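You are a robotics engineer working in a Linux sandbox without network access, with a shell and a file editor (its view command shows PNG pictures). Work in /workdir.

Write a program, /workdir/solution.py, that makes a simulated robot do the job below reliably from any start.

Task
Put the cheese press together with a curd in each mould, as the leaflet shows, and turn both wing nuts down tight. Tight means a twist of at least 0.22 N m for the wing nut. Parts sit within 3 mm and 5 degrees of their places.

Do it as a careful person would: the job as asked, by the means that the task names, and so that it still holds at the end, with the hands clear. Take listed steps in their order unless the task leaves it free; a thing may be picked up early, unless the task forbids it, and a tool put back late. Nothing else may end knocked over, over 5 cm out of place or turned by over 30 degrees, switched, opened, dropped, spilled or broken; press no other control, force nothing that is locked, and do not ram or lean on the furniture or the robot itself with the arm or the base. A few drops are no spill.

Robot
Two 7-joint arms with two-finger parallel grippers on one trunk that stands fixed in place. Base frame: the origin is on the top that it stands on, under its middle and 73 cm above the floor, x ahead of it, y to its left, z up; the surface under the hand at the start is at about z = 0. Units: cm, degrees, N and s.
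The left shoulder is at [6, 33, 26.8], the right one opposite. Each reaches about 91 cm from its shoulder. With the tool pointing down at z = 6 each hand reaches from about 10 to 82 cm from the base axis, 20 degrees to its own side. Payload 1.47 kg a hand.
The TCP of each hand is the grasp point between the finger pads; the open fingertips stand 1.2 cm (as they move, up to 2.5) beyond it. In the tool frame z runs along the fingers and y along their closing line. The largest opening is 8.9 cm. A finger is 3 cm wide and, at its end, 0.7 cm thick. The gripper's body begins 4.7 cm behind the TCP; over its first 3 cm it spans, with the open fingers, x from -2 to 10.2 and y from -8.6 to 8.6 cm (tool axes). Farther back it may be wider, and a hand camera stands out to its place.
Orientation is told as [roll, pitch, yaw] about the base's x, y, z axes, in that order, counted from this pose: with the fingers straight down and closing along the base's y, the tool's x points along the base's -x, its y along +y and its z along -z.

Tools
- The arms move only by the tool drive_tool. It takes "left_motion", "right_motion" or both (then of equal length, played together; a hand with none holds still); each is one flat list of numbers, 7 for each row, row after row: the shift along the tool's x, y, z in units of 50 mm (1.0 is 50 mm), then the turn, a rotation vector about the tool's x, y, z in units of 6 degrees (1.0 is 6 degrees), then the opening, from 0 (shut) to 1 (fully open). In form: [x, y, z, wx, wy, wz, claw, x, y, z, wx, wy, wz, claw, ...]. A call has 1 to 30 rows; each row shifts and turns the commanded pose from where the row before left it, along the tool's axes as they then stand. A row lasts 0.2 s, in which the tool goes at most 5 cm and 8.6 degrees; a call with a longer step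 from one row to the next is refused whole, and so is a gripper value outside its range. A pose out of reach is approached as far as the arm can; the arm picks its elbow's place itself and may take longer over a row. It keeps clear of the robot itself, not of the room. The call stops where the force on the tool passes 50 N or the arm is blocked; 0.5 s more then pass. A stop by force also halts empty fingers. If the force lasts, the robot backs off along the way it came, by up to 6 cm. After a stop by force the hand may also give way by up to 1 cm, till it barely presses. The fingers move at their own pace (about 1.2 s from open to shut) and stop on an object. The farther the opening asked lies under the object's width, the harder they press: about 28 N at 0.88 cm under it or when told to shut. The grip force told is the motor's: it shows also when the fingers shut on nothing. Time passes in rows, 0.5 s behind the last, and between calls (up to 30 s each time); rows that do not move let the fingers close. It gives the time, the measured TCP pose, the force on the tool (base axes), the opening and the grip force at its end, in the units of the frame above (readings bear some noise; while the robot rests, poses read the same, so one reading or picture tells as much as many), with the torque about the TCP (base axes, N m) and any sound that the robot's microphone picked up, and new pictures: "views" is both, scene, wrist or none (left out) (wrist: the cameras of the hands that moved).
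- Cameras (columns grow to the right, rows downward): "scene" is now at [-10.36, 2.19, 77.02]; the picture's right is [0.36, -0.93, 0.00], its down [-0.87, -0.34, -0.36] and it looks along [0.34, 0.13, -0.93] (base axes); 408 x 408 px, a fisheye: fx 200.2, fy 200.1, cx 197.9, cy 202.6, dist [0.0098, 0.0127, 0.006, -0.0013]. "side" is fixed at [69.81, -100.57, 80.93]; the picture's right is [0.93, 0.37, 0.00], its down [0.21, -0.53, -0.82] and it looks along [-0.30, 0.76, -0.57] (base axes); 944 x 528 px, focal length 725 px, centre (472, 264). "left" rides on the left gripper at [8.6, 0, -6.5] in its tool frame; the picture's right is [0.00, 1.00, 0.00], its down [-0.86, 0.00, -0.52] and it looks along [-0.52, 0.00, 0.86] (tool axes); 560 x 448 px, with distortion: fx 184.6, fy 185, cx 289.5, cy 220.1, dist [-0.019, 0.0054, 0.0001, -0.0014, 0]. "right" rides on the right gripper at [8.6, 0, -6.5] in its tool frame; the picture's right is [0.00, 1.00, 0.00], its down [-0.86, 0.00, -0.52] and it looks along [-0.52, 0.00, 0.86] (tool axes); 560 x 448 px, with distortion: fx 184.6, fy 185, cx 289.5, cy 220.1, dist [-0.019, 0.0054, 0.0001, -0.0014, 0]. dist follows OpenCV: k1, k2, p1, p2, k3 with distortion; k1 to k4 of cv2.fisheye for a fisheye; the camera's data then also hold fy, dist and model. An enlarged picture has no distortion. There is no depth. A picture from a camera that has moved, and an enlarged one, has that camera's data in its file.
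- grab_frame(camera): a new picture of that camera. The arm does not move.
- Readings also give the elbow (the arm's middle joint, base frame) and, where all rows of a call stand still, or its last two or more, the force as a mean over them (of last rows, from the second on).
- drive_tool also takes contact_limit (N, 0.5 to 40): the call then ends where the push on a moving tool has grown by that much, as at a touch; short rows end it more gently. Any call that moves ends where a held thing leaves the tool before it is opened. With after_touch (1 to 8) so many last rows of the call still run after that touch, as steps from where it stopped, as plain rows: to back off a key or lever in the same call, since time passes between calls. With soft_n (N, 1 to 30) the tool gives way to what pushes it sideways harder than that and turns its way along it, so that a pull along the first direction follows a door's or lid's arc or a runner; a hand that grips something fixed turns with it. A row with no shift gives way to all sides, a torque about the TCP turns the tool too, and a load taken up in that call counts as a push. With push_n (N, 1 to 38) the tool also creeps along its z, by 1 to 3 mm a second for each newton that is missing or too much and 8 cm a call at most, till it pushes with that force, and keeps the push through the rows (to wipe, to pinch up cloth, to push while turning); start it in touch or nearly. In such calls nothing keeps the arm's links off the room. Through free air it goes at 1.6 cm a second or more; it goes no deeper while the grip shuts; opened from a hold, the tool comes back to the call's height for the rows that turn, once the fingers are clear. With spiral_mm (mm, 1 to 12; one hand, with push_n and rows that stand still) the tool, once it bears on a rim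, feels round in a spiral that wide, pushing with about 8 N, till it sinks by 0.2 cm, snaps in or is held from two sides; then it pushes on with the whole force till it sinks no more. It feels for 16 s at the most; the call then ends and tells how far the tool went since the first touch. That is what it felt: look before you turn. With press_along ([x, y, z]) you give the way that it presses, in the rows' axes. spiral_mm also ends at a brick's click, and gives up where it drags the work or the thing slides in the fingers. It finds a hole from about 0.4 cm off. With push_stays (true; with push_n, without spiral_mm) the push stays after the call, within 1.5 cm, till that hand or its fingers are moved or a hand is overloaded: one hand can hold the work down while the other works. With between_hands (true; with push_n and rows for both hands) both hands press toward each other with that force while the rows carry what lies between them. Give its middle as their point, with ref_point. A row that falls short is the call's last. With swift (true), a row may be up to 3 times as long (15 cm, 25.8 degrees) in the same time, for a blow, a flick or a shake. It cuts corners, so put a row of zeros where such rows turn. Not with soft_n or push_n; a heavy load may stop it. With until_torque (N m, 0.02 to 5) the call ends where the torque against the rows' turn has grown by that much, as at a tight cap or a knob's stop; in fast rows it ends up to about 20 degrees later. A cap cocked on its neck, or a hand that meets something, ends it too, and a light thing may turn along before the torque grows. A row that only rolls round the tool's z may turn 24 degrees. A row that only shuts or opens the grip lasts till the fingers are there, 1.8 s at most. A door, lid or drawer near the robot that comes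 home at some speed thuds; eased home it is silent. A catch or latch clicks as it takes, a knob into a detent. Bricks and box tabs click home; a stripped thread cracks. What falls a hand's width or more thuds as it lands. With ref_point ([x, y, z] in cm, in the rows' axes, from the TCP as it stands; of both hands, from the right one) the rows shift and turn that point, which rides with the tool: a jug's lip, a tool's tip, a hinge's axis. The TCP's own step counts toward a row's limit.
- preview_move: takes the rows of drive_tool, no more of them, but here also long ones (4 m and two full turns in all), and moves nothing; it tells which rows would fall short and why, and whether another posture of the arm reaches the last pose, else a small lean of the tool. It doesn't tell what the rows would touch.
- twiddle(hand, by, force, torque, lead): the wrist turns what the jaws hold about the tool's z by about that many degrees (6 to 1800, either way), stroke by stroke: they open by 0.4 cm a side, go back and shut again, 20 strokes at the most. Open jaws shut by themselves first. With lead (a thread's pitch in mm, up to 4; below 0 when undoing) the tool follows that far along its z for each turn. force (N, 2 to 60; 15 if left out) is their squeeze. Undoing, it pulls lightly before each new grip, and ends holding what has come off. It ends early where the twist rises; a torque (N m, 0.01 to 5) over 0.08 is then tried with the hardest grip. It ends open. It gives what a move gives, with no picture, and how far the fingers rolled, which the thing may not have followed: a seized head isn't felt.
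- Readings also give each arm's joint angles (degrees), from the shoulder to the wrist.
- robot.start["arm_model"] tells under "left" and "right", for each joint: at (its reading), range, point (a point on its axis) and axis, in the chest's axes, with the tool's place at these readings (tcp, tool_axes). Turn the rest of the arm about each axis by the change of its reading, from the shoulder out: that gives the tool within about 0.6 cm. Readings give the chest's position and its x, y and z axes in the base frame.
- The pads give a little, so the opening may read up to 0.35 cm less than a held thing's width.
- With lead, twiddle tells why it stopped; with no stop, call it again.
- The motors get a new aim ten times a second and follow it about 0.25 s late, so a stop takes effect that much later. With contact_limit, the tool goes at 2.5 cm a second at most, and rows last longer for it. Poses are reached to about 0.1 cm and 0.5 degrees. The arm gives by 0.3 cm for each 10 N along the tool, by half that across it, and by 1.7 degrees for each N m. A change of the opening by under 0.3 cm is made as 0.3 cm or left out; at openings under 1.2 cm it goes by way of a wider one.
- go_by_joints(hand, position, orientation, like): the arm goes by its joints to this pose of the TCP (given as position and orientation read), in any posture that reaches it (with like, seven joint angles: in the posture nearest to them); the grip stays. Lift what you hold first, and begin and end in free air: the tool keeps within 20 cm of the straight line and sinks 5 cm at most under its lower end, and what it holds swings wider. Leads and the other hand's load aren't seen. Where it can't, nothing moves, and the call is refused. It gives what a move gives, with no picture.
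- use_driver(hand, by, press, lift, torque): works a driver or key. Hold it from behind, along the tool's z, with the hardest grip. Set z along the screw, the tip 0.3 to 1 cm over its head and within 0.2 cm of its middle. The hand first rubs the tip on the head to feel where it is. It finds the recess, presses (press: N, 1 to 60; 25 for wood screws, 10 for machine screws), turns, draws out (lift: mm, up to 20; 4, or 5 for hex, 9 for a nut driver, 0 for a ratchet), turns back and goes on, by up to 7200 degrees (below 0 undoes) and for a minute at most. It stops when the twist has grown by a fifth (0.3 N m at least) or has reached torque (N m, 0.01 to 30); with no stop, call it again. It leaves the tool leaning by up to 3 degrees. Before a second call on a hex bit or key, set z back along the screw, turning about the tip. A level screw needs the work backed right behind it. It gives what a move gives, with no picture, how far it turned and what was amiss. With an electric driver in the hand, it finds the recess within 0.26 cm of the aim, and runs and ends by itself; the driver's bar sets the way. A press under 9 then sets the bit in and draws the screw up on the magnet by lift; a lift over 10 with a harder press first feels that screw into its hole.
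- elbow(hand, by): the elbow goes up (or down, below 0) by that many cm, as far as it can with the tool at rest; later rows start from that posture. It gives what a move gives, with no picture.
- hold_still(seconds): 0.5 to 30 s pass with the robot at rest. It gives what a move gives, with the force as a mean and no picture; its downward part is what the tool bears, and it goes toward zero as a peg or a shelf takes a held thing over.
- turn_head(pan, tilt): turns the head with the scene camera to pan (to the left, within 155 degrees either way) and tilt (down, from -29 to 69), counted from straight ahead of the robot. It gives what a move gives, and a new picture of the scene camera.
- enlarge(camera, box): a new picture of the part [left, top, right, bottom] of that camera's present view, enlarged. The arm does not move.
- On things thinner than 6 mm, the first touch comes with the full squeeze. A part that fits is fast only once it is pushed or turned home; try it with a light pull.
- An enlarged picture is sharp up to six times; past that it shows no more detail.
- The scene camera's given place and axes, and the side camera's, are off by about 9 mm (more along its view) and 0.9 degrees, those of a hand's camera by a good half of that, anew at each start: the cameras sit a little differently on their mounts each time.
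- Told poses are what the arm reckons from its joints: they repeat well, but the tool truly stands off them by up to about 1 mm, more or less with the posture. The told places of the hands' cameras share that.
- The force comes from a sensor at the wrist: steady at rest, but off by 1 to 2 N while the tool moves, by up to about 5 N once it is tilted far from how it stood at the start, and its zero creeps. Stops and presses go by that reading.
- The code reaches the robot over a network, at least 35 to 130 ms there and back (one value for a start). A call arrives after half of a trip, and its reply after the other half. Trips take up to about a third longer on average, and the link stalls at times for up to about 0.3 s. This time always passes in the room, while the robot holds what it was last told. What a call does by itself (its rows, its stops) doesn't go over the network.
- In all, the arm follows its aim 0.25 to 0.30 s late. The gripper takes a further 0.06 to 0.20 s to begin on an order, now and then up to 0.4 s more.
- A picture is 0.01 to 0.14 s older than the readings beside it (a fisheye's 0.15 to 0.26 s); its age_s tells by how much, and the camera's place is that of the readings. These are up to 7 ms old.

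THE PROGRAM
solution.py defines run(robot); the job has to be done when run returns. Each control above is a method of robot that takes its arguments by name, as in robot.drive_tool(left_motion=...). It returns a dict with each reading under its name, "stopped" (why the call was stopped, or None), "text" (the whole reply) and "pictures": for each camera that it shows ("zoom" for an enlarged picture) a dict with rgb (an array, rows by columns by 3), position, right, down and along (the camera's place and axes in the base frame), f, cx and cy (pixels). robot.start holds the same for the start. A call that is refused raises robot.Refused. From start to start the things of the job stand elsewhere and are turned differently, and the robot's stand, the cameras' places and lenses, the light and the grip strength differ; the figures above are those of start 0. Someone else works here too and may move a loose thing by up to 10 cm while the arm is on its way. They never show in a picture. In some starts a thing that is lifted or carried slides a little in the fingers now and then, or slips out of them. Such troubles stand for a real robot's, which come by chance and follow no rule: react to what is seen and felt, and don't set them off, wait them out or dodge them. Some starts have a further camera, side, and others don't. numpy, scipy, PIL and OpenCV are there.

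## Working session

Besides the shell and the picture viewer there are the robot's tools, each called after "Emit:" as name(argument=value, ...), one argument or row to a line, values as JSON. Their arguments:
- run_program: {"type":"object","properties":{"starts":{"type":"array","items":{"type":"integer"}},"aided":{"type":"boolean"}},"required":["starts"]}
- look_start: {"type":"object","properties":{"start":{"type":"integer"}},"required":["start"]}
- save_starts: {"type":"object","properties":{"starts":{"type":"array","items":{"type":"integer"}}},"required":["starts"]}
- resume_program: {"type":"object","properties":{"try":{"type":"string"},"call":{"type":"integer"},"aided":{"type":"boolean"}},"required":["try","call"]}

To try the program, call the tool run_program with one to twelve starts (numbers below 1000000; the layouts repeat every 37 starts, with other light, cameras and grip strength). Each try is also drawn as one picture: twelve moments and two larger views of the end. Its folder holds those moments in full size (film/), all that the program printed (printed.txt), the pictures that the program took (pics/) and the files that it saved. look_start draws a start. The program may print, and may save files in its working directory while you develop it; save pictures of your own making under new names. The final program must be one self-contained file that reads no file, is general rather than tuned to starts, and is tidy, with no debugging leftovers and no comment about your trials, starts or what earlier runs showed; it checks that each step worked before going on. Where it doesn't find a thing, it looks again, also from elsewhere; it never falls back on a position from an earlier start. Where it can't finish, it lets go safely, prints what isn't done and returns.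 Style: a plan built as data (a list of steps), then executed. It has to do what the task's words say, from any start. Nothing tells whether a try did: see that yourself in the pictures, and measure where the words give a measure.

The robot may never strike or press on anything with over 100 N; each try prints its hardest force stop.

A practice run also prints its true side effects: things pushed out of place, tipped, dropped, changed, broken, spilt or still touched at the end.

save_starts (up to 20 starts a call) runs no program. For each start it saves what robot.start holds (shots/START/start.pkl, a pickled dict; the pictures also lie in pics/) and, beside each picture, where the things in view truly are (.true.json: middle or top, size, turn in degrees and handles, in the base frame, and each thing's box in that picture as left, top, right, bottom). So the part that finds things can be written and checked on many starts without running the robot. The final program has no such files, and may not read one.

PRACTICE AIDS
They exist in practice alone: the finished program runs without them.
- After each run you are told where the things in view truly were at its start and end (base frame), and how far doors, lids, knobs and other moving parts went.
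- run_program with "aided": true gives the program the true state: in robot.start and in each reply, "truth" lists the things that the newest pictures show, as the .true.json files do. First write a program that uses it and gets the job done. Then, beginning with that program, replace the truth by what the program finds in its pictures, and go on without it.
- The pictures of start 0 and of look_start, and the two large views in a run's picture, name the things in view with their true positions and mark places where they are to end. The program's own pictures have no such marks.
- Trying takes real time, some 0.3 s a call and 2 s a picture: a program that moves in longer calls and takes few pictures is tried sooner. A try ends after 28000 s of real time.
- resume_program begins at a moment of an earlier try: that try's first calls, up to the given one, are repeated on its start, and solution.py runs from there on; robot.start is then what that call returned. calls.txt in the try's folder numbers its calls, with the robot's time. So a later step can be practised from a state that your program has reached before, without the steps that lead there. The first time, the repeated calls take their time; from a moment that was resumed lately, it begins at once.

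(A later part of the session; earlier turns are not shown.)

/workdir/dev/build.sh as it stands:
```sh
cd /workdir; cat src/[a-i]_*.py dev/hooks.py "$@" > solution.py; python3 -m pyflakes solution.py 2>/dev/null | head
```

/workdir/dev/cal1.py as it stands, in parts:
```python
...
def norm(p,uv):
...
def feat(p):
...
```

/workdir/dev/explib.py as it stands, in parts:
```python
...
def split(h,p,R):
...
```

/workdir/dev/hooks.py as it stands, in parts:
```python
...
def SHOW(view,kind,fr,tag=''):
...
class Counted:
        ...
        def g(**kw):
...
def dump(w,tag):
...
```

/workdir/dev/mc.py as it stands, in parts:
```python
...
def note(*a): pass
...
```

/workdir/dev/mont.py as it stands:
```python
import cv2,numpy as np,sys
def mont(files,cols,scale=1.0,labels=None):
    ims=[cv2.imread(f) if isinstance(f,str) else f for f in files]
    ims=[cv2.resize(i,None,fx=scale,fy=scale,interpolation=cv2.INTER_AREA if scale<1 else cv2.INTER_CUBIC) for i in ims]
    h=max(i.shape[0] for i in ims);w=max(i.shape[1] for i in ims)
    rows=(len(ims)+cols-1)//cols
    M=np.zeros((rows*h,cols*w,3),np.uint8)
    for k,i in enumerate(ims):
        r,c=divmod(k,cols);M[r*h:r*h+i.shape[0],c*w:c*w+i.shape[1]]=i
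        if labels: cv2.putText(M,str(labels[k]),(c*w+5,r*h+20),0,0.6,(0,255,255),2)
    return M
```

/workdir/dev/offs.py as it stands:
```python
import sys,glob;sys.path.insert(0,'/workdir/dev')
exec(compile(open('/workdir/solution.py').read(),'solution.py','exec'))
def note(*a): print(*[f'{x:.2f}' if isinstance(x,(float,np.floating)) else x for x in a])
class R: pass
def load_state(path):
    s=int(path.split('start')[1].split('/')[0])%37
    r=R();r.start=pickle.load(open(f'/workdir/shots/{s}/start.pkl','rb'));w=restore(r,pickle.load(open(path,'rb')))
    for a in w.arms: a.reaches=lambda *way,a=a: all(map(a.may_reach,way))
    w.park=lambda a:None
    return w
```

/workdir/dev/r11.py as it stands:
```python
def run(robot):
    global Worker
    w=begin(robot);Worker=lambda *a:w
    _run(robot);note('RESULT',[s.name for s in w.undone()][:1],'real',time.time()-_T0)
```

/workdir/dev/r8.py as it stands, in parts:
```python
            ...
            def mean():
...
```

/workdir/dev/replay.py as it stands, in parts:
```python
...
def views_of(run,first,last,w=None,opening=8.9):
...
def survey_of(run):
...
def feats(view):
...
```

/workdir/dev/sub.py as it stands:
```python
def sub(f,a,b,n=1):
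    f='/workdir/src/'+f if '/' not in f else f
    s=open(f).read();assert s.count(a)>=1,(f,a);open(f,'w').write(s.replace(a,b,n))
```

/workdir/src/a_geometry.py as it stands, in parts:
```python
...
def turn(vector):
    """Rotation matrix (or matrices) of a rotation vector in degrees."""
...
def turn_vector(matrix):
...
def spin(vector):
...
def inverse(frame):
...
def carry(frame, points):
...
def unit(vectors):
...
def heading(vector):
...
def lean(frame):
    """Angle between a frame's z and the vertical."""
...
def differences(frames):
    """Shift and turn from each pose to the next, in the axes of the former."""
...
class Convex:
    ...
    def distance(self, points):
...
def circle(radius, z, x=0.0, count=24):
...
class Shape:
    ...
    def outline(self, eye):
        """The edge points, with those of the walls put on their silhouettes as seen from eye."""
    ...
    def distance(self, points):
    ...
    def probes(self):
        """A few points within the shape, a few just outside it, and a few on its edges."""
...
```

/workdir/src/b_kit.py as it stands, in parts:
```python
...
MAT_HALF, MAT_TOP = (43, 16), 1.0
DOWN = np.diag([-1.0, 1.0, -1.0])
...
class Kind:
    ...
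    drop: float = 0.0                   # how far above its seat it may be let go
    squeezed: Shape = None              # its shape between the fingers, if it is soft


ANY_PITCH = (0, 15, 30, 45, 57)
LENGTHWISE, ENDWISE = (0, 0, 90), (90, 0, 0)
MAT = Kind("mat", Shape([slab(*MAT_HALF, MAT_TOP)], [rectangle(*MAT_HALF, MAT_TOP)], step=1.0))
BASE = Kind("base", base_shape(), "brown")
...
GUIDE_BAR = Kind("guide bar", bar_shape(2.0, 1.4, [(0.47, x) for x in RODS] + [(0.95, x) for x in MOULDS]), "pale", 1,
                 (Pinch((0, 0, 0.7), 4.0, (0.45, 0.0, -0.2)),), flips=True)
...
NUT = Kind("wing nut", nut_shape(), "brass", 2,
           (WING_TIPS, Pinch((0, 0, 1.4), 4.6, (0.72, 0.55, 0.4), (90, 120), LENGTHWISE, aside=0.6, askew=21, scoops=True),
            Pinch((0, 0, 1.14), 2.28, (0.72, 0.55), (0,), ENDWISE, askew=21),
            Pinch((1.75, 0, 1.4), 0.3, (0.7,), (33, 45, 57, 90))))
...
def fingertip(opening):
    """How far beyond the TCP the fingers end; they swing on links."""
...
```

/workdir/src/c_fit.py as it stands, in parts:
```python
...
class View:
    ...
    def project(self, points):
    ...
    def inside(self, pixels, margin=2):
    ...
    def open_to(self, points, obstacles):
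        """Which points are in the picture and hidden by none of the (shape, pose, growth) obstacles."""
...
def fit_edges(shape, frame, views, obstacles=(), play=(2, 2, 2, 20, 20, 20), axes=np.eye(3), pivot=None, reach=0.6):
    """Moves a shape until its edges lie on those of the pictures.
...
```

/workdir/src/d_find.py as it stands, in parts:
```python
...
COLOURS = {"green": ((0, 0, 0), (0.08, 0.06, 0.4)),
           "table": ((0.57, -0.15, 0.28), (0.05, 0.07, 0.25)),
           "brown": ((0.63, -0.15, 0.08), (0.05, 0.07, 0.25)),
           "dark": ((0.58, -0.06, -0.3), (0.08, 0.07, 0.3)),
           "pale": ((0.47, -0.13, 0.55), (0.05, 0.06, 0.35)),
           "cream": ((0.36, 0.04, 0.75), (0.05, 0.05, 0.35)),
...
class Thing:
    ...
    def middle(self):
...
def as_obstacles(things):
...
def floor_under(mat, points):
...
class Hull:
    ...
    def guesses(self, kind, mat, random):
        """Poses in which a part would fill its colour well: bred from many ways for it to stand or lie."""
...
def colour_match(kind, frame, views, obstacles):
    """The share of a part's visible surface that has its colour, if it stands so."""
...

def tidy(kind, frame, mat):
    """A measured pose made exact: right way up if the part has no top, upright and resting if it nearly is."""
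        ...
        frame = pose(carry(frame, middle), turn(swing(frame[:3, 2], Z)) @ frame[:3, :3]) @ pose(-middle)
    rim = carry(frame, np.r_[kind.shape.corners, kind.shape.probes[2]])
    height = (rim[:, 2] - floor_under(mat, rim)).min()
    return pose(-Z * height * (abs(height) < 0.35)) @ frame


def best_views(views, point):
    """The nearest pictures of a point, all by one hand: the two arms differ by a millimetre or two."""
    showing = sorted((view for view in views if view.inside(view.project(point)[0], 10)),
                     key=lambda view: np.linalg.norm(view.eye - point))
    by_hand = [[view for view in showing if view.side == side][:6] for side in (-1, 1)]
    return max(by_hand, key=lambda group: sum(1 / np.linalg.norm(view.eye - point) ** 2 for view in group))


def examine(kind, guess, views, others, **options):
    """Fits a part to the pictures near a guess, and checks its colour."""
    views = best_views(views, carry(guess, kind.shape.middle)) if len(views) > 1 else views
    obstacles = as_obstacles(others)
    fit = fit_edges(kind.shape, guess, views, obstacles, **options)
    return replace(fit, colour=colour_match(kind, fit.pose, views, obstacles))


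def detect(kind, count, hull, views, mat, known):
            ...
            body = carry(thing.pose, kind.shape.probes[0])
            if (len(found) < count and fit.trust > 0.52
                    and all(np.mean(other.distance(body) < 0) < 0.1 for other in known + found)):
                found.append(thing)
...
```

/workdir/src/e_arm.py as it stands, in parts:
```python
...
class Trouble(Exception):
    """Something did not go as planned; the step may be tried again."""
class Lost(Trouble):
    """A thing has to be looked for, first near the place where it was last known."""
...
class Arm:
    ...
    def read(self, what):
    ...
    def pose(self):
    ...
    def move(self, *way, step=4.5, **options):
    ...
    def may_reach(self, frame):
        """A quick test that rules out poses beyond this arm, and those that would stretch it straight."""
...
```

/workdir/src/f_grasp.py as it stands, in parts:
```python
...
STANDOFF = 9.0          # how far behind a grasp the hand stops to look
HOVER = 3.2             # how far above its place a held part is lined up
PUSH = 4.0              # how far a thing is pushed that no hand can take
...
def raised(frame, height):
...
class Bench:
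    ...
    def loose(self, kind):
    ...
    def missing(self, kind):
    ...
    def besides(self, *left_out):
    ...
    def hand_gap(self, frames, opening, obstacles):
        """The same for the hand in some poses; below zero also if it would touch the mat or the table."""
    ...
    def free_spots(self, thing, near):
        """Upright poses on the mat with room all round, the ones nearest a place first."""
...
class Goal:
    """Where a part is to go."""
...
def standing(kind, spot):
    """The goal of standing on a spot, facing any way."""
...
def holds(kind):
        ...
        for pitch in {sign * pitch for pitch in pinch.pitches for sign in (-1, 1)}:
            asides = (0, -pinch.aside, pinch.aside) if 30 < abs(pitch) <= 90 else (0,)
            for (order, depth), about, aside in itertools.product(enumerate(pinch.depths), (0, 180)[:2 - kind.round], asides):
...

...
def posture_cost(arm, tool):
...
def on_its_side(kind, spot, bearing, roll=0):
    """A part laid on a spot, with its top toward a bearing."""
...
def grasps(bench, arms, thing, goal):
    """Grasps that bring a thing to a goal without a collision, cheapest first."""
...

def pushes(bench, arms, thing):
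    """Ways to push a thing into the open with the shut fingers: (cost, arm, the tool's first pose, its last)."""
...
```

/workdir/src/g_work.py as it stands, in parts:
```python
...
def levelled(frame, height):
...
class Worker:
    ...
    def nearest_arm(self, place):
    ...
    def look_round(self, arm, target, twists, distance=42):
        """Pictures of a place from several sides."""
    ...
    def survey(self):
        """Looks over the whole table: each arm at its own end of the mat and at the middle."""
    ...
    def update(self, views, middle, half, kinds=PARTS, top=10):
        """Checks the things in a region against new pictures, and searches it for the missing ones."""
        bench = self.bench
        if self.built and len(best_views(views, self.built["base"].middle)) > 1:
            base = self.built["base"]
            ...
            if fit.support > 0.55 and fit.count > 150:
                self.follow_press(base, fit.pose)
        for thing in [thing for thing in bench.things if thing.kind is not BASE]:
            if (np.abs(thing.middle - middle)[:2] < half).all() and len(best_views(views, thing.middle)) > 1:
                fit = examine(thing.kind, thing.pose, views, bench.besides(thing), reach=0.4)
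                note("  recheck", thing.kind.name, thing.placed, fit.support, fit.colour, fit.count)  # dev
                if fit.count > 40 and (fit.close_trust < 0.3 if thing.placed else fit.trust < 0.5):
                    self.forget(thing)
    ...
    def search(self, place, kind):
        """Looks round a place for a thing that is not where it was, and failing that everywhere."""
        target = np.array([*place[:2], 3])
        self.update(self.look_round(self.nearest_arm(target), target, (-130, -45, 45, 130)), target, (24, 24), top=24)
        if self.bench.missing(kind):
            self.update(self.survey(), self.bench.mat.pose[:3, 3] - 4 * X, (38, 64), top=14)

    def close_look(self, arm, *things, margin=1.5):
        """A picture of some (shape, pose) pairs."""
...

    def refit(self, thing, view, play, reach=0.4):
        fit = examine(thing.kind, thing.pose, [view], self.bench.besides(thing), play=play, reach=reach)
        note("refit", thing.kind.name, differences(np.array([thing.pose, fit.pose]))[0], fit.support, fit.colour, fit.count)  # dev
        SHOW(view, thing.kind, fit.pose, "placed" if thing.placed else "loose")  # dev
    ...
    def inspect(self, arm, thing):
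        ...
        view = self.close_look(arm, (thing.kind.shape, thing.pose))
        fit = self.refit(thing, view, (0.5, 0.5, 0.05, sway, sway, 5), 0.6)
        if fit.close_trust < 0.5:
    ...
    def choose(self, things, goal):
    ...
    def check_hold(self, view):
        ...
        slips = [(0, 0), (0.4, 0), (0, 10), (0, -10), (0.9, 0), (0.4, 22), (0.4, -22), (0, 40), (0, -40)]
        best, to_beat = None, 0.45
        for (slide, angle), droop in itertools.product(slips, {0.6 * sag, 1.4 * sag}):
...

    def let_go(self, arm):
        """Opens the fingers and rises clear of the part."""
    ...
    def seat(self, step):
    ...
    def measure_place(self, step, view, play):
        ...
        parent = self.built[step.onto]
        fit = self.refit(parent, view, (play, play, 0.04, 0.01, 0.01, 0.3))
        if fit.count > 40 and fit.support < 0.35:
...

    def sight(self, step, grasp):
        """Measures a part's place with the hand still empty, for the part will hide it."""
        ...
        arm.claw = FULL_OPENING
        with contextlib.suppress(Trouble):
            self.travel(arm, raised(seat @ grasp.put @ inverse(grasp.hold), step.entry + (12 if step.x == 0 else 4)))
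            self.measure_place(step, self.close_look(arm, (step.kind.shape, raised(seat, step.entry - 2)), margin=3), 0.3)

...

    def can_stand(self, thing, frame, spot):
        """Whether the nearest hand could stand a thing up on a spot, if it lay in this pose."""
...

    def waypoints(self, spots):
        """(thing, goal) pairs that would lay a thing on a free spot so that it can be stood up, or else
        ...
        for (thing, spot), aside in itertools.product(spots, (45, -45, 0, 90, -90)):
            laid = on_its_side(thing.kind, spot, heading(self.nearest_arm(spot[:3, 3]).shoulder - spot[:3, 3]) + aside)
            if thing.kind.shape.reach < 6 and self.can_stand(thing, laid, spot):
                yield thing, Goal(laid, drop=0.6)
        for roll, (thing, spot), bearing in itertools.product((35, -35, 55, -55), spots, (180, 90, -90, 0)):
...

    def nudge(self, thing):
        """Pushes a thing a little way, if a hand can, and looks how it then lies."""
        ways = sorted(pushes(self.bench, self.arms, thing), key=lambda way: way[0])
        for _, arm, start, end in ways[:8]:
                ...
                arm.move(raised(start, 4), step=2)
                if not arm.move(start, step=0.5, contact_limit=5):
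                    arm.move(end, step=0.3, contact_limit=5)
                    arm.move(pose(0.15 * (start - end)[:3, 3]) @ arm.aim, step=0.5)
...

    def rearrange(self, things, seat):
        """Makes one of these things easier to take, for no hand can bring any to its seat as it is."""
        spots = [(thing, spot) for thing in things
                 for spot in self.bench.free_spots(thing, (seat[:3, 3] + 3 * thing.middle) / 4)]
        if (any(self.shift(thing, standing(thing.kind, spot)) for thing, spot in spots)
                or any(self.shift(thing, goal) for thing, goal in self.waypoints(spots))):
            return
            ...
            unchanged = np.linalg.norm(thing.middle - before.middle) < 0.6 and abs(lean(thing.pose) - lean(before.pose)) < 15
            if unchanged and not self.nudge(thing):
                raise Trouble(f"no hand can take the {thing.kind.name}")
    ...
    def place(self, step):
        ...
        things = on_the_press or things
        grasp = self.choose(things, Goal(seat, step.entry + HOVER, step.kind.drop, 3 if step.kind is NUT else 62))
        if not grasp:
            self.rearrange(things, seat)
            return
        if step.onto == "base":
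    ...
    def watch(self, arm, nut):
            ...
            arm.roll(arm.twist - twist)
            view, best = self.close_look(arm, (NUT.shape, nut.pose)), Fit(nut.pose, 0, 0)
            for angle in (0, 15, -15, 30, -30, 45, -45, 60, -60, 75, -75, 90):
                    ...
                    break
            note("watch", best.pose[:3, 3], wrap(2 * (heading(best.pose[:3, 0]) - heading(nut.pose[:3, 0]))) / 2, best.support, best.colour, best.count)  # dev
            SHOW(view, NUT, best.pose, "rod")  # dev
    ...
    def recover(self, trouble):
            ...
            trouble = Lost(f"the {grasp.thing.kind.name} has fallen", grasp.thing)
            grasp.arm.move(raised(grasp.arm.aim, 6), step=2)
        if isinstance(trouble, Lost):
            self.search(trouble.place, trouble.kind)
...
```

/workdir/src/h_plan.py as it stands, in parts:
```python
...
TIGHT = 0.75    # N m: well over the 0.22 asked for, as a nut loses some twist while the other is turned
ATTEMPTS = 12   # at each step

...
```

```bash
cd /workdir; cat > /tmp/t1.py <<'E'
exec(open('/workdir/dev/replay.py').read())
from mont import mont
ims=[]
for run,a,b in (('034_start29',392,403),('034_start17',442,455),('034_start6',516,528)):
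    w=load_state(f'/workdir/runs/{run}/state_00.pkl');bar=w.bench.loose(GUIDE_BAR)[0]
    V=views_of(run,a,b,w);print(run,len(V),bar.middle,lean(bar.pose))
    fit=examine(GUIDE_BAR,bar.pose,V,w.bench.fixtures+[w.built['base']],reach=.4);print(fit.support,fit.colour,fit.count,lean(fit.pose))
    for v in V:
        im=v.rgb[...,::-1].copy();sh=GUIDE_BAR.shape;P=carry(fit.pose,sh.outline(carry(inverse(fit.pose),v.eye)));ok=v.open_to(P,[(sh,fit.pose,-.03)])
        for u in v.project(P[ok])[0][::3]: cv2.circle(im,tuple(np.round(u*16).astype(int).tolist()),10,(255,0,255),-1,cv2.LINE_AA,4)
        ims.append(im)
rows=[np.hstack([cv2.resize(i,(448,358),interpolation=cv2.INTER_AREA) for i in ims[k:k+4]]) for k in range(0,12,4)]
cv2.imwrite('/tmp/m.jpg',np.vstack(rows))
E
python3 /tmp/t1.py
```

```text
034_start29 4 [14.24  5.73  1.22] 3.006031728974179
0.8552708639301138 0.45556973916109356 942 6.9001026170923705
034_start17 4 [16.17  7.62  0.7 ] 1.4787793334710982e-06
0.6796806732925647 0.5665517278425882 906 1.2041404514000915
034_start6 4 [19.56  2.85  1.61] 27.86669291014668
0.8720438224603472 0.29707120386696984 966 26.99071688409017
```

View /tmp/m.jpg

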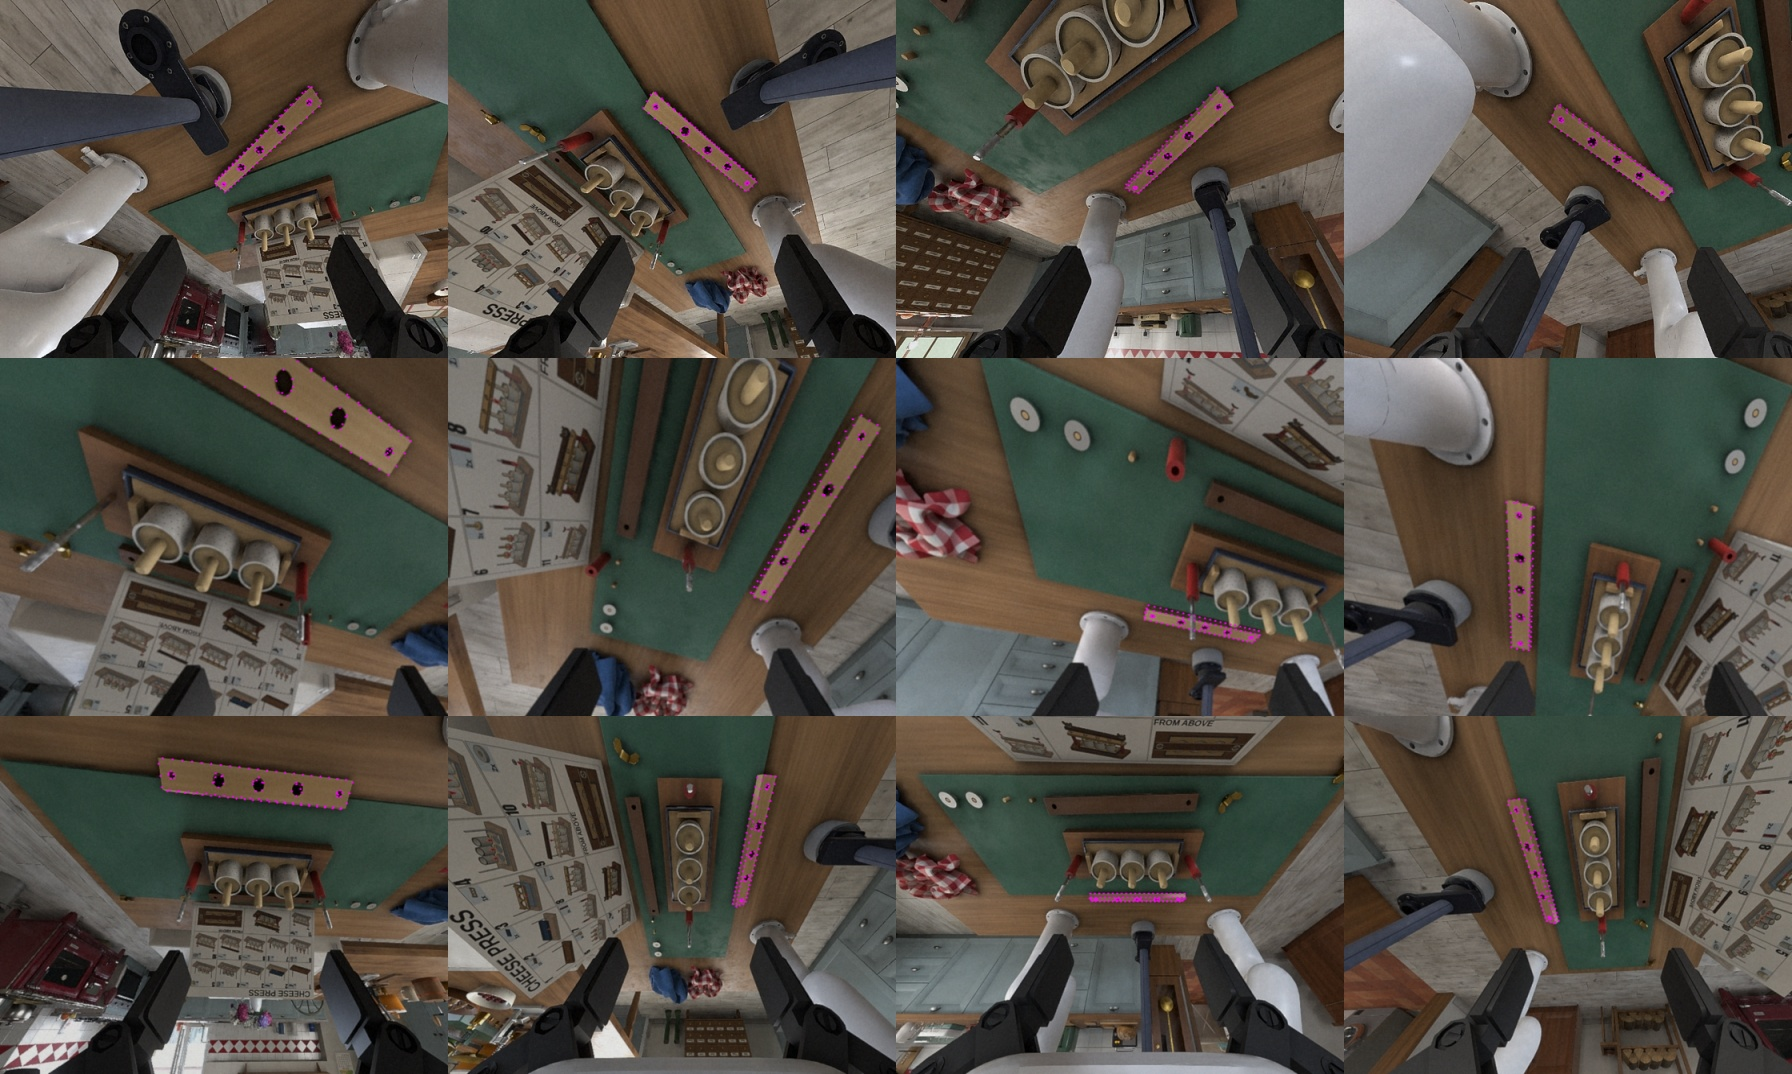

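```bash
cd /workdir; cat > /tmp/t2.py <<'E'
exec(open('/workdir/dev/replay.py').read())
D=collections.defaultdict(list)
for d in sorted(glob.glob('/workdir/runs/034_start*')):
    run=d.split('/')[-1];w,V=survey_of(run);b=w.bench;line=[]
    F=[feats(v) for v in V]
    for t in b.things:
        if t.kind.colour not in('pale','brown','dark','cream'): continue
        P=carry(t.pose,t.kind.shape.probes[0]);obs=as_obstacles(b.besides(t));X_=[]
        for v in best_views(V,t.middle):
            c,r=np.rint(v.project(P[v.open_to(P,obs)])[0]).astype(int).T;X_.append(F[V.index(v)][r,c])
        X_=np.vstack(X_);D[t.kind.name].append(X_)
        if t.kind is GUIDE_BAR: line.append(('bar',np.median(X_,0)))
    G=np.array([(x,y,0) for x in np.arange(6,22,1.5) for y in np.arange(-26,26,1.5)],float);G=G[MAT.shape.distance(carry(inverse(b.mat.pose),G+[0,0,.5]))>1.5]
    X_=[]
    for v,f in zip(V,F):
        c,r=np.rint(v.project(G[v.open_to(G,as_obstacles(b.besides()))])[0]).astype(int).T;X_.append(f[r,c])
    X_=np.vstack(X_);D['table'].append(X_);print(run,line,'table',np.median(X_,0))
for k,v in D.items():
    v=np.vstack(v);print(k,len(v),*np.percentile(v,[16,50,84],axis=0).T)
pickle.dump(dict(D),open('/tmp/feat.pkl','wb'))
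E
python3 /tmp/t2.py
```

```text
034_start11 [('bar', array([ 0.5 , -0.16,  0.72], dtype=float32))] table [ 0.58 -0.17  0.1 ]
034_start12 [('bar', array([ 0.5 , -0.15,  0.68], dtype=float32))] table [ 0.58 -0.16  0.18]
034_start13 [('bar', array([ 0.49, -0.15,  0.6 ], dtype=float32))] table [ 0.57 -0.16  0.07]
034_start14 [('bar', array([ 0.49, -0.15,  0.69], dtype=float32))] table [ 0.57 -0.16  0.18]
034_start16 [('bar', array([ 0.49, -0.16,  0.63], dtype=float32))] table [ 0.57 -0.17  0.11]
034_start17 [('bar', array([ 0.53, -0.15,  0.56], dtype=float32))] table [ 0.59 -0.17 -0.03]
034_start27 [('bar', array([ 0.5 , -0.15,  0.64], dtype=float32))] table [ 0.57 -0.15  0.25]
034_start29 [('bar', array([ 0.53, -0.15,  0.45], dtype=float32))] table [ 0.59 -0.17  0.06]
034_start4 [('bar', array([ 0.5 , -0.15,  0.69], dtype=float32))] table [ 0.58 -0.15  0.18]
034_start5 [('bar', array([ 0.51, -0.14,  0.66], dtype=float32))] table [ 0.59 -0.16  0.16]
034_start6 [('bar', array([ 0.54, -0.17,  0.5 ], dtype=float32))] table [ 0.59 -0.16  0.1 ]
034_start9 [('bar', array([ 0.51, -0.15,  0.73], dtype=float32))] table [ 0.58 -0.16  0.18]
base 5099 [0.59 0.64 0.67] [-0.2  -0.16 -0.08] [0.02 0.16 0.26]
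mould holder 6072 [0.47 0.5  0.53] [-0.16 -0.14 -0.11] [0.42 0.74 0.84]
guide bar 5829 [0.48 0.5  0.54] [-0.18 -0.15 -0.12] [0.47 0.65 0.74]
press bar 5824 [0.53 0.6  0.64] [-0.11 -0.06  0.01] [-0.32 -0.12 -0.01]
curd 17999 [0.35 0.37 0.39] [0.02 0.05 0.07] [0.61 0.83 0.93]
plunger 17246 [0.45 0.47 0.49] [-0.15 -0.12 -0.08] [0.36 0.55 0.73]
table 25364 [0.56 0.58 0.6 ] [-0.18 -0.16 -0.13] [0.   0.14 0.28]
```

```bash
cd /workdir; python3 - <<'E'
exec(open('dev/sub.py').read())
sub('d_find.py','"table": ((0.57, -0.15, 0.28), (0.05, 0.07, 0.25))','"table": ((0.58, -0.16, 0.14), (0.05, 0.07, 0.22))')
sub('d_find.py','"brown": ((0.63, -0.15, 0.08), (0.05, 0.07, 0.25))','"brown": ((0.63, -0.15, 0.13), (0.05, 0.07, 0.22))')
sub('d_find.py','"pale": ((0.47, -0.13, 0.55), (0.05, 0.06, 0.35))','"pale": ((0.49, -0.14, 0.58), (0.05, 0.06, 0.33))')
E
bash dev/build.sh dev/r11.py; sed -i 's/^    for v in V:/    for v in V[:0]:/; /^rows=/d; /^cv2.imwrite/d' /tmp/t1.py; python3 /tmp/t1.py
```

```text
034_start29 4 [14.24  5.73  1.22] 3.006031728974179
0.8552708639301138 0.6563349069256847 942 6.9001026170923705
034_start17 4 [16.17  7.62  0.7 ] 1.4787793334710982e-06
0.6796806732925647 0.8124331620130436 906 1.2041404514000915
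034_start6 4 [19.56  2.85  1.61] 27.86669291014668
0.8720438224603472 0.39935334105350767 966 26.99071688409017
```

```bash
cd /workdir; python3 - <<'E'
import glob,re,collections,numpy as np
np.set_printoptions(precision=2,suppress=True,linewidth=200)
H=collections.defaultdict(list);R=collections.defaultdict(list)
for f in glob.glob('runs/03[34]_start*/out.txt'):
    kind=None;last=None
    for l in open(f,errors='ignore'):
        m=re.search(r'grasp (left|right) ([a-z ]+?) [\d.]',l)
        if m: kind=m[2]
        m=re.search(r'#(\d+) hold .*\] ([\d.]+) ([\d.]+) (\d+)',l)
        if m:
            v=(float(m[2]),float(m[3]),int(m[4]))
            if m[1]!=last: H[kind].append(v)
            elif v[0]>H[kind][-1][0]: H[kind][-1]=v
            last=m[1]
        m=re.search(r'refit ([a-z ]+) \[.*\] ([\d.]+) ([\d.]+) (\d+)',l)
        if m and int(m[4])>0: R[m[1]].append((float(m[2]),float(m[3]),int(m[4])))
for n,D in(('hold',H),('refit',R)):
    for k,v in D.items(): v=np.array(v);print(n,k,len(v),'sup',np.percentile(v[:,0],[0,5,20,50]),'col',np.percentile(v[:,1],[0,5,20,50]),'n',np.percentile(v[:,2],[0,5,50]))
E
```

```text
hold pan 22 sup [0.69 0.76 0.86 0.9 ] col [0.98 0.98 0.98 0.99] n [80.  81.2 93. ]
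hold mould holder 24 sup [0.73 0.74 0.76 0.8 ] col [0.75 0.78 0.8  0.83] n [222.   222.15 232.  ]
hold mould 81 sup [0.49 0.85 0.89 0.92] col [0.68 0.82 0.91 0.98] n [37. 46. 79.]
hold curd 72 sup [0.67 0.69 0.81 0.84] col [0.84 0.92 0.94 0.98] n [55. 55. 57.]
hold plunger 82 sup [0.68 0.78 0.82 0.86] col [0.61 0.75 0.83 0.91] n [44. 49. 51.]
hold spacer 46 sup [0.91 0.92 0.94 0.95] col [0.97 0.97 0.98 0.98] n [33. 34. 36.]
hold guide bar 39 sup [0.66 0.69 0.73 0.77] col [0.34 0.41 0.52 0.68] n [ 84.   97.5 114. ]
hold press bar 17 sup [0.81 0.82 0.85 0.89] col [0.34 0.34 0.37 0.46] n [57.  58.6 69. ]
hold washer 32 sup [0.84 0.87 0.9  0.94] col [0.84 0.86 0.88 0.91] n [45. 45. 47.]
hold wing nut 89 sup [0.72 0.81 0.87 0.93] col [0.66 0.94 0.98 0.99] n [55.  64.4 95. ]
refit base 165 sup [0.47 0.78 0.88 0.92] col [0.33 0.48 0.5  0.63] n [ 5.  6. 61.]
refit pan 25 sup [0.69 0.74 0.81 0.9 ] col [0.92 0.93 0.98 0.99] n [119. 130. 139.]
refit mould holder 54 sup [0.69 0.75 0.89 0.95] col [0.44 0.47 0.73 0.9 ] n [17.   22.65 48.5 ]
refit mould 196 sup [0.17 0.79 0.86 0.9 ] col [0.14 0.65 0.78 0.86] n [30. 46. 68.]
refit curd 37 sup [0.58 0.82 0.85 0.88] col [0.88 0.92 0.94 0.96] n [68. 68. 69.]
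refit plunger 34 sup [0.78 0.78 0.81 0.85] col [0.9  0.94 0.98 0.99] n [57. 64. 66.]
refit spacer 22 sup [0.86 0.91 0.91 0.93] col [0.96 0.96 0.97 0.98] n [42.   42.05 43.  ]
refit guide bar 15 sup [0.41 0.59 0.7  0.96] col [0.42 0.67 0.77 0.94] n [163.  164.4 170. ]
refit press bar 8 sup [0.89 0.89 0.91 0.95] col [0.67 0.68 0.73 0.78] n [119. 119. 123.]
refit washer 16 sup [0.88 0.88 0.9  0.91] col [0.93 0.94 0.95 0.96] n [55. 55. 56.]
refit wing nut 56 sup [0.19 0.2  0.89 0.92] col [0.1  0.13 0.94 0.98] n [67.   68.75 97.  ]
```

```bash
cd /workdir; python3 - <<'E'
exec(open('dev/sub.py').read())
sub('b_kit.py','''    squeezed: Shape = None              # its shape between the fingers, if it is soft
''','''    squeezed: Shape = None              # its shape between the fingers, if it is soft

    @property
    def long(self):
        return self.shape.reach > 10
''')
sub('d_find.py','''    rim = carry(frame, np.r_[kind.shape.corners, kind.shape.probes[2]])
    height = (rim[:, 2] - floor_under(mat, rim)).min()
    return pose(-Z * height * (abs(height) < 0.35)) @ frame


def best_views(views, point):
    """The nearest pictures of a point, all by one hand: the two arms differ by a millimetre or two."""
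    showing = sorted((view for view in views if view.inside(view.project(point)[0], 10)),
                     key=lambda view: np.linalg.norm(view.eye - point))
    by_hand = [[view for view in showing if view.side == side][:6] for side in (-1, 1)]
    return max(by_hand, key=lambda group: sum(1 / np.linalg.norm(view.eye - point) ** 2 for view in group))


def examine(kind, guess, views, others, **options):
    """Fits a part to the pictures near a guess, and checks its colour."""
    views = best_views(views, carry(guess, kind.shape.middle)) if len(views) > 1 else views
    obstacles = as_obstacles(others)
    fit = fit_edges(kind.shape, guess, views, obstacles, **options)
    return replace(fit, colour=colour_match(kind, fit.pose, views, obstacles))
''','''    height = height_above_floor(kind, frame, mat)
    return pose(-Z * height * (abs(height) < 0.35)) @ frame


def in_sight(views, point):
    """Whether at least two pictures take in a point."""
    return sum(view.inside(view.project(point)[0], 10) for view in views) > 1


def best_views(views, points, obstacles):
    """The pictures that show some points best, all by one hand: the two arms differ by a millimetre or two."""
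    worth = {view: view.open_to(points, obstacles).mean() / np.sum((view.eye - points.mean(0)) ** 2) for view in views}
    ranked = sorted(filter(worth.get, views), key=worth.get, reverse=True)
    by_hand = [[view for view in ranked if view.side == side][:6] for side in (-1, 1)]
    return max(by_hand, key=lambda group: sum(map(worth.get, group)))


def examine(kind, guess, views, others, **options):
    """Fits a part to the pictures near a guess, and checks its colour, which counts for less beside long edges."""
    obstacles = as_obstacles(others)
    views = best_views(views, carry(guess, kind.shape.probes[2]), obstacles) if len(views) > 1 else views
    fit = fit_edges(kind.shape, guess, views, obstacles, **options)
    return replace(fit, colour=colour_match(kind, fit.pose, views, obstacles) ** (0.4 if kind.long else 1))


def best_fit(kind, guesses, view, others, **options):
    """Tries guesses, the likeliest first, until one fits a close picture well."""
    best = None
    for guess in guesses:
        fit = examine(kind, guess, [view], others, **options)
        if best is None or fit.close_trust > best.close_trust + 0.05:
            best = fit
        if best.support > (0.82 if kind.long else 0.75) or best.count < 30:
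            break
    return best


def slid(kind, frame):
    """A long part's pose shifted along its length: most of its edges would look the same there."""
    return [frame @ pose(X * way * distance) for distance in np.arange(1, 11) for way in (1, -1) if kind.long]
''')
sub('d_find.py','''def tidy(kind, frame, mat):''','''def height_above_floor(kind, frame, mat):
    rim = carry(frame, np.r_[kind.shape.corners, kind.shape.probes[2]])
    return (rim[:, 2] - floor_under(mat, rim)).min()


def tidy(kind, frame, mat):''')
sub('d_find.py','''            if (len(found) < count and fit.trust > 0.52
''','''            if (len(found) < count and fit.trust > 0.52 and height_above_floor(kind, thing.pose, mat) > -1.2
''')

# ---- grasps
sub('f_grasp.py','if 30 < abs(pitch) <= 90 else','if 30 < abs(pitch) <= 120 else')
s=open('src/f_grasp.py').read()
s=s[:s.index('def pushes(')]+'''def can_move(bench, arms, thing, frame, goal):
    """Whether a hand could bring a thing to a goal, if it lay in this pose."""
    present, thing.pose = thing.pose, frame
    found = any(grasps(bench, arms, thing, goal))
    thing.pose = present
    return found


def pushing_track(bench, thing, body, along):
    """The places that the shut fingertips pass as they push a thing from behind, or drag a long one by its top."""
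    if thing.kind.long:
        plumb = (thing.middle + 3.35 * thing.pose[:3, 0]) * [1, 1, 0] + np.outer(np.arange(12, 0, -0.1), Z)
        return plumb[np.argmax(thing.distance(plumb) < 0.3)] + np.outer(np.linspace(0, PUSH, 6), along)
    behind = thing.middle + along * (((body - thing.middle) @ along).min() - 1.4)
    track = behind + np.outer(np.linspace(0, PUSH + 0.75, 6), along)
    swept = track + np.outer((1.6, -1.6), np.cross(Z, along))[:, None] - 0.8 * along
    track[:, 2] = max(floor_under(bench.mat, swept).max() + 0.2, body[:, 2].max() - 1.2)
    return track


def pushes(bench, arms, thing, goal):
    """Ways to get a thing into the open with the shut fingers: (cost, arm, the tool's first pose, its last)."""
    kind, others = thing.kind, bench.besides(thing)
    body = carry(thing.pose, np.r_[kind.shape.corners, kind.shape.probes[2]])
    on_mat = body[:, 2].min() > MAT_TOP / 2
    for bearing in range(0, 360, 15):
        along, across = (turn(Z * bearing) @ axis for axis in (X, Y))
        past_edge = (np.abs(carry(inverse(bench.mat.pose), body + PUSH * along))[:, :2] - MAT_HALF).max(1)
        room = -past_edge.max() if on_mat else past_edge.min()
        gap = bench.gap(body + np.outer((PUSH / 2, PUSH), along)[:, None], 0, others)
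        if room < (-3 if kind.long else 0) or gap < 0.2 or past_edge.mean() > 8:
            continue
        if kind.long:
            merit = 10 * can_move(bench, arms, thing, pose(PUSH * along) @ thing.pose, goal)
        else:
            merit = 0.5 * min(np.ptp(body @ across) / np.ptp(body @ along), 3)
        facing = heading(thing.pose[:3, 0]) if kind.long else bearing
        track = pushing_track(bench, thing, body, along) + Z * fingertip(0)
        for arm, side in itertools.product(arms, (-90, 90)):
            frames = [pose(place, turn(Z * (facing + side)) @ DOWN) for place in track]
            down = [raised(frames[0], height) for height in (3, 6, STANDOFF)]
            if (arm.may_reach(frames[0]) and arm.may_reach(frames[-1]) and bench.hand_gap(frames + down, 0, others) > 0.3
                    and bench.hand_gap(frames[:1] + down, 0, [thing]) > 0.1):
                yield posture_cost(arm, frames[0]) - min(room, 3) - gap - merit, arm, frames[0], frames[-1]
'''
open('src/f_grasp.py','w').write(s)

# ---- work
sub('g_work.py','''        if self.built and len(best_views(views, self.built["base"].middle)) > 1:''','''        if self.built and in_sight(views, self.built["base"].middle):''')
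sub('g_work.py','''.all() and len(best_views(views, thing.middle)) > 1:''','''.all() and in_sight(views, thing.middle):''')
sub('g_work.py','self.follow_press(base, fit.pose)','self.follow_part(base, fit.pose)')
sub('g_work.py','''                if fit.count > 40 and (fit.close_trust < 0.3 if thing.placed else fit.trust < 0.5):''','''                if fit.count > 40 and (fit.close_trust < 0.3 if thing.placed else fit.trust < 0.45):''')
sub('g_work.py','''        """Looks round a place for a thing that is not where it was, and failing that everywhere."""
        target = np.array([*place[:2], 3])
        self.update(self.look_round(self.nearest_arm(target), target, (-130, -45, 45, 130)), target, (24, 24), top=24)
        if self.bench.missing(kind):
            self.update(self.survey(), self.bench.mat.pose[:3, 3] - 4 * X, (38, 64), top=14)
''','''        """Looks for a thing that is not where it was: round that place, then all over, then where it may have rolled."""
        mat = self.bench.mat.pose
        self.look_over(place)
        if self.bench.missing(kind):
            self.update(self.survey(), mat[:3, 3] - 4 * X, (38, 64), top=14)
        outskirts = [*carry(mat, [(x, y, 0) for x in (-52, 52) for y in (-14, 14)]), (8, 16, 0), (8, -16, 0)]
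        for spot in sorted(outskirts, key=lambda spot: np.linalg.norm(place - spot)):
            if self.bench.missing(kind):
                self.look_over(spot)

    def look_over(self, place):
        target = np.array([*place[:2], 3])
        self.update(self.look_round(self.nearest_arm(target), target, (-130, -45, 45, 130)), target, (24, 24), top=24)
''')
sub('g_work.py','''    def refit(self, thing, view, play, reach=0.4):
        fit = examine(thing.kind, thing.pose, [view], self.bench.besides(thing), play=play, reach=reach)
''','''    def refit(self, thing, view, other_guesses, **options):
        fit = best_fit(thing.kind, [thing.pose, *other_guesses], view, self.bench.besides(thing), **options)
''')
sub('g_work.py','''self.refit(thing, view, (0.5, 0.5, 0.05, sway, sway, 5), 0.6)''','''self.refit(thing, view, slid(thing.kind, thing.pose), play=(0.5, 0.5, 0.05, sway, sway, 5))''')
s=open('src/g_work.py').read()
a=s.index('        best, to_beat = None, 0.45');b=s.index('    def let_go(')
s=s[:a]+'''        guesses = [tool @ pose(Z * slide) @ pinch @ spin((droop, angle, 0)) @ inverse(pinch) @ grasp.hold
                   for slide, angle in slips for droop in sorted({0.6 * sag, 1.4 * sag})]
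        fit = best_fit(kind, guesses + slid(kind, guesses[0]), view, self.bench.besides(grasp.thing), axes=tool[:3, :3],
                       pivot=grasp.pinch.middle, play=(0.2, 0.1, 0.08, 0.7 + abs(sag), 3, 1), reach=0.4)
        slip = inverse(tool @ pinch) @ fit.pose @ inverse(grasp.hold) @ pinch
        note("hold", differences(np.array([np.eye(4), slip]))[0], fit.support, fit.colour, fit.count, grasp.arm.read("opening"), grasp.arm.read("finger_force"))  # dev
        SHOW(view, kind, fit.pose, "held")  # dev
        if fit.close_trust < 0.45 or not self.holding(grasp):
            raise Trouble(f"the {kind.name} is not as it should be between the fingers")
        grasp.thing.pose = fit.pose
        grasp.hold = pinch @ pose(slip[:3, 3], turn(turn_vector(slip[:3, :3]) * [not sag, 1, 1])) @ inverse(pinch) @ grasp.hold
        if np.linalg.norm(slip[:3, 3]) > 2:
            raise Trouble(f"the {kind.name} is held in the wrong place")

'''+s[b:]
a=s.index('        fit = self.refit(parent, view');b=s.index('    def sight(')
s=s[:a]+'''        nearby = [pose(shift) @ parent.pose for shift in circle(0.5, 0, count=6)[1:]]
        fit = self.refit(parent, view, nearby, play=(play, play, 0.04, 0.01, 0.01, 0.3), reach=0.4)
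        if fit.count > 40 and fit.support < 0.35:
            raise Lost(f"the place for {step.name} is not as it should be", parent)
        if fit.support > 0.55:
            self.follow_part(parent, fit.pose)

    def follow_part(self, part, seen):
        """Takes note that a part of the press is seen in a new pose; what stands on it has moved with it."""
        change, moved = levelled(seen, part.pose[2, 3]) @ inverse(part.pose), [part]
        for step in self.plan:
            if isinstance(step, Place) and step.name in self.built and self.built.get(step.onto) in moved:
                moved.append(self.built[step.name])
        for thing in moved:
            thing.pose = change @ thing.pose

'''+s[b:]
a=s.index('    def can_stand(');b=s.index('    def waypoints(')
s=s[:a]+s[b:]
a=s.index('            view, best = self.close_look(arm, (NUT.shape');b=s.index('            note("watch"')
s=s[:a]+'''            view = self.close_look(arm, (NUT.shape, nut.pose))
            turned = [nut.pose @ spin(Z * angle) for angle in (15, -15, 30, -30, 45, -45, 60, -60, 75, -75, 90)]
            best = self.refit(nut, view, turned, play=(0.3, 0.3, 0.15, 0.01, 0.01, 15))
'''+s[b:]
open('src/g_work.py','w').write(s)
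sub('g_work.py','''            laid = on_its_side(thing.kind, spot, heading(self.nearest_arm(spot[:3, 3]).shoulder - spot[:3, 3]) + aside)
            if thing.kind.shape.reach < 6 and self.can_stand(thing, laid, spot):
''','''            arm = self.nearest_arm(spot[:3, 3])
            laid = on_its_side(thing.kind, spot, heading(arm.shoulder - spot[:3, 3]) + aside)
            if not thing.kind.long and can_move(self.bench, [arm], thing, laid, standing(thing.kind, spot)):
''')
sub('g_work.py','''    def nudge(self, thing):''','''    def nudge(self, thing, goal):''')
sub('g_work.py','pushes(self.bench, self.arms, thing)','pushes(self.bench, self.arms, thing, goal)')
sub('g_work.py','''                if not arm.move(start, step=0.5, contact_limit=5):
''','''                if thing.kind.long:
                    arm.move(raised(start, -0.8), step=0.3, contact_limit=4)
                    arm.move(pose((end - start)[:3, 3]) @ arm.aim, step=0.3, push_n=8)
                    note("dragged", arm.read("force"), self.link.reply["stopped"])  # dev
                elif not arm.move(start, step=0.5, contact_limit=5):
''')
sub('g_work.py','''    def rearrange(self, things, seat):
        """Makes one of these things easier to take, for no hand can bring any to its seat as it is."""
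        spots = [(thing, spot) for thing in things
                 for spot in self.bench.free_spots(thing, (seat[:3, 3] + 3 * thing.middle) / 4)]''','''    def rearrange(self, things, goal):
        """Makes one of these things easier to take, for no hand can bring any to a goal as it is."""
        spots = [(thing, spot) for thing in things
                 for spot in self.bench.free_spots(thing, (goal.pose[:3, 3] + 3 * thing.middle) / 4)]''')
sub('g_work.py','or any(self.shift(thing, goal) for thing, goal in self.waypoints(spots))):','or any(self.shift(thing, waypoint) for thing, waypoint in self.waypoints(spots))):')
sub('g_work.py','not self.nudge(thing):','not self.nudge(thing, goal):')
sub('g_work.py','''        grasp = self.choose(things, Goal(seat, step.entry + HOVER, step.kind.drop, 3 if step.kind is NUT else 62))
        if not grasp:
            self.rearrange(things, seat)
''','''        goal = Goal(seat, step.entry + HOVER, step.kind.drop, 3 if step.kind is NUT else 62)
        grasp = self.choose(things, goal)
        if not grasp:
            self.rearrange(things, goal)
''')
sub('g_work.py','''            grasp.arm.move(raised(grasp.arm.aim, 6), step=2)
        if isinstance''','''            with contextlib.suppress(Trouble):
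                grasp.arm.move(raised(grasp.arm.aim, 6), step=2)
        if isinstance''')
sub('h_plan.py','ATTEMPTS = 12','ATTEMPTS = 20')
E
sed -i '/SHOW(view, NUT, best.pose, "rod")/d; /note("watch"/d' src/g_work.py
bash dev/build.sh dev/r11.py; cat dev/mc.py
```

```text
exec(open('/workdir/dev/offs.py').read())
def note(*a): pass
rng=np.random.default_rng(int(sys.argv[2]) if len(sys.argv)>2 else 0)
CL={'mould':(3,[(90,0),(180,0)]),'curd':(7,[(90,0)]),'plunger':(10,[(106.5,0)]),'spacer':(12,[(90,0)]),'washer':(16,[(0,0),(90,0)]),'guide bar':(13,[(90,0)]),'press bar':(14,[(90,0)]),'wing nut':(18,[(90,18),(122,0),(180,0)]),'mould holder':(1,[(90,0),(180,0)]),'pan':(0,[(180,0)])}
for name in sys.argv[1].split(','):
  i,poses=CL[name];step=PLAN[i]
  for tilt,roll in poses:
    res=[];t0=time.time()
    for k in range(10):
        run=['025_start2','025_start15','025_start1'][k%3]
        w=load_state(f'/workdir/runs/{run}/state_{i:02d}.pkl');b=w.bench;th=b.loose(step.kind)[0]
        b.things=[t for t in b.things if t is th or t.kind is not th.kind or t.placed]
        while 1:
            p=b.mat.pose[:3,3]+[rng.uniform(-21,15),rng.uniform(-47,47),0]
            f=pose(p,turn(Z*rng.uniform(0,360))@turn(X*tilt)@turn(Z*roll))@pose(-th.kind.shape.middle)
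            C=carry(f,th.kind.shape.corners);fl=floor_under(b.mat,C)
            if fl.min()!=fl.max(): continue
            f=raised(f,fl[0]-C[:,2].min())
            if b.gap(carry(f,np.r_[th.kind.shape.corners,th.kind.shape.probes[0]]),0,b.besides(th))>0.3: break
        th.pose=f;m0=th.middle-b.mat.pose[:3,3];log=''
        def shift(thing,goal):
            g=w.choose([thing],goal)
            if g:
                sp=goal.pose@g.put;thing.pose=sp if lean(sp)>45 else levelled(sp,MAT_TOP)
                if thing.kind is NUT and 45<lean(sp): thing.pose=on_its_side(NUT,pose((*thing.middle[:2],1)),heading(sp[:3,2]),18)
            return g is not None
        w.shift=shift;seat=w.seat(step)
        try:
            for n in range(5):
                if w.choose([th],Goal(seat,step.entry+HOVER,step.kind.drop,3 if step.kind is NUT else 62)): log=str(n);break
                w.rearrange([th],seat)
            else: log='LOOP'
        except Trouble as t: log=f'FAIL{n}({m0[0]:.0f},{m0[1]:.0f};{heading(f[:3,2]):.0f};gap{b.gap(carry(f,th.kind.shape.corners),0,b.besides(th)):.1f})'
        res.append(log)
    print(name,tilt,roll,' '.join(res),round(time.time()-t0),flush=True)
```

```bash
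cd /workdir; python3 - <<'E'
s=open('dev/mc.py').read()
s=s.replace("""        w.shift=shift;seat=w.seat(step)
""","""        def nudge(thing,goal):
            global log
            ways=sorted(pushes(b,w.arms,thing,goal),key=lambda e:e[0])
            if ways:
                _,arm,s,e=ways[0];thing.pose=pose(unit((e-s)[:3,3])*PUSH)@thing.pose;log+='p'
                if thing.kind is NUT and lean(thing.pose)>170: thing.pose=on_its_side(NUT,pose((*thing.middle[:2],thing.middle[2]-1.14)),heading((e-s)[:3,3])+180,18)
            return bool(ways)
        w.shift=shift;w.nudge=nudge;w.look_afresh=lambda t:None;seat=w.seat(step);goal=Goal(seat,step.entry+HOVER,step.kind.drop,3 if step.kind is NUT else 62)
""")
s=s.replace("""if w.choose([th],Goal(seat,step.entry+HOVER,step.kind.drop,3 if step.kind is NUT else 62)): log=str(n);break
                w.rearrange([th],seat)""","""if w.choose([th],goal): log+=str(n);break
                w.rearrange([th],goal)""")
s=s.replace("else: log='LOOP'","else: log+='LOOP'").replace("log=f'FAIL","log+=f'FAIL").replace("range(5):","range(7):")
s=s.replace("""            if g:
                sp=""","""            if g:
                globals()['log']+='s' if lean(goal.pose)<45 else f'l{g.drop:.2f}_'
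                sp=""")
open('dev/mc.py','w').write(s)
E
ls runs | grep 025; (python3 dev/mc.py "wing nut" > /tmp/a.txt 2>&1 &  python3 dev/mc.py "plunger,spacer,mould,curd,washer" > /tmp/b.txt 2>&1; wait); cat /tmp/a.txt /tmp/b.txt
```

```text
025_start1
025_start13
025_start15
025_start2
025_start27
025_start6
Still running in the background as job /tmp/bash_jobs.1000/1bca5f6f3c0e (pid 29529).
```

```bash
cat /tmp/a.txt /tmp/b.txt
```

```text
wing nut 90 18 sssssssLOOP sssssssLOOP sssssssLOOP l0.00_ssssssLOOP sssssssLOOP sssssssLOOP sssssssLOOP FAIL0(-18,31;-167;gap1.5) sssssssLOOP sssssssLOOP 52
wing nut 122 0 l0.45_ssssssLOOP l0.45_ssssssLOOP pl0.45_sssssLOOP l0.45_ssssssLOOP l0.45_ssssssLOOP pl0.15_sssssLOOP l0.45_ssssssLOOP l0.45_ssssssLOOP FAIL0(-20,22;131;gap2.0) l0.45_ssssssLOOP 91
wing nut 180 0 FAIL0(-19,32;-66;gap2.0) FAIL0(-1,-23;-3;gap2.0) pssssssLOOP pssssssLOOP pl0.00_sssssLOOP pssssssLOOP pssssssLOOP pssssssLOOP pssssssLOOP pl0.00_sssssLOOP 143
plunger 106.5 0 sssssssLOOP sssssssLOOP sssssssLOOP ppsssssLOOP ppFAIL2(-12,35;-69;gap2.0) pppppppLOOP sssssssLOOP sssssssLOOP FAIL0(-0,-19;152;gap0.5) pppppppLOOP 216
spacer 90 0 0 0 0 0 l0.00_1 0 0 0 0 0 47
mould 90 0 l0.00_ssssssLOOP sssssssLOOP sssssssLOOP sssssssLOOP sssssssLOOP sssssssLOOP sssssssLOOP l0.00_ssssssLOOP l0.00_ssssssLOOP sssssssLOOP 264
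mould 180 0 l0.60_ssssssLOOP l0.00_ssssssLOOP pppl0.00_sssLOOP pl0.60_sssssLOOP pppppppLOOP l0.60_ssssssLOOP l0.60_ssssssLOOP pppl0.00_sssLOOP l0.60_ssssssLOOP l0.60_ssssssLOOP 212
curd 90 0 0 pp2 0 0 0 0 s1 s1 FAIL0(0,21;-37;gap1.3) p1 30
washer 0 0 0 0 0 0 0 0 0 0 0 0 3
washer 90 0 FAIL0(-21,21;154;gap2.0) pppppppLOOP FAIL0(-7,20;-7;gap1.5) pppppppLOOP pppppppLOOP pppppppLOOP pppppppLOOP pppppppLOOP pppppppLOOP pppppppLOOP 35
```

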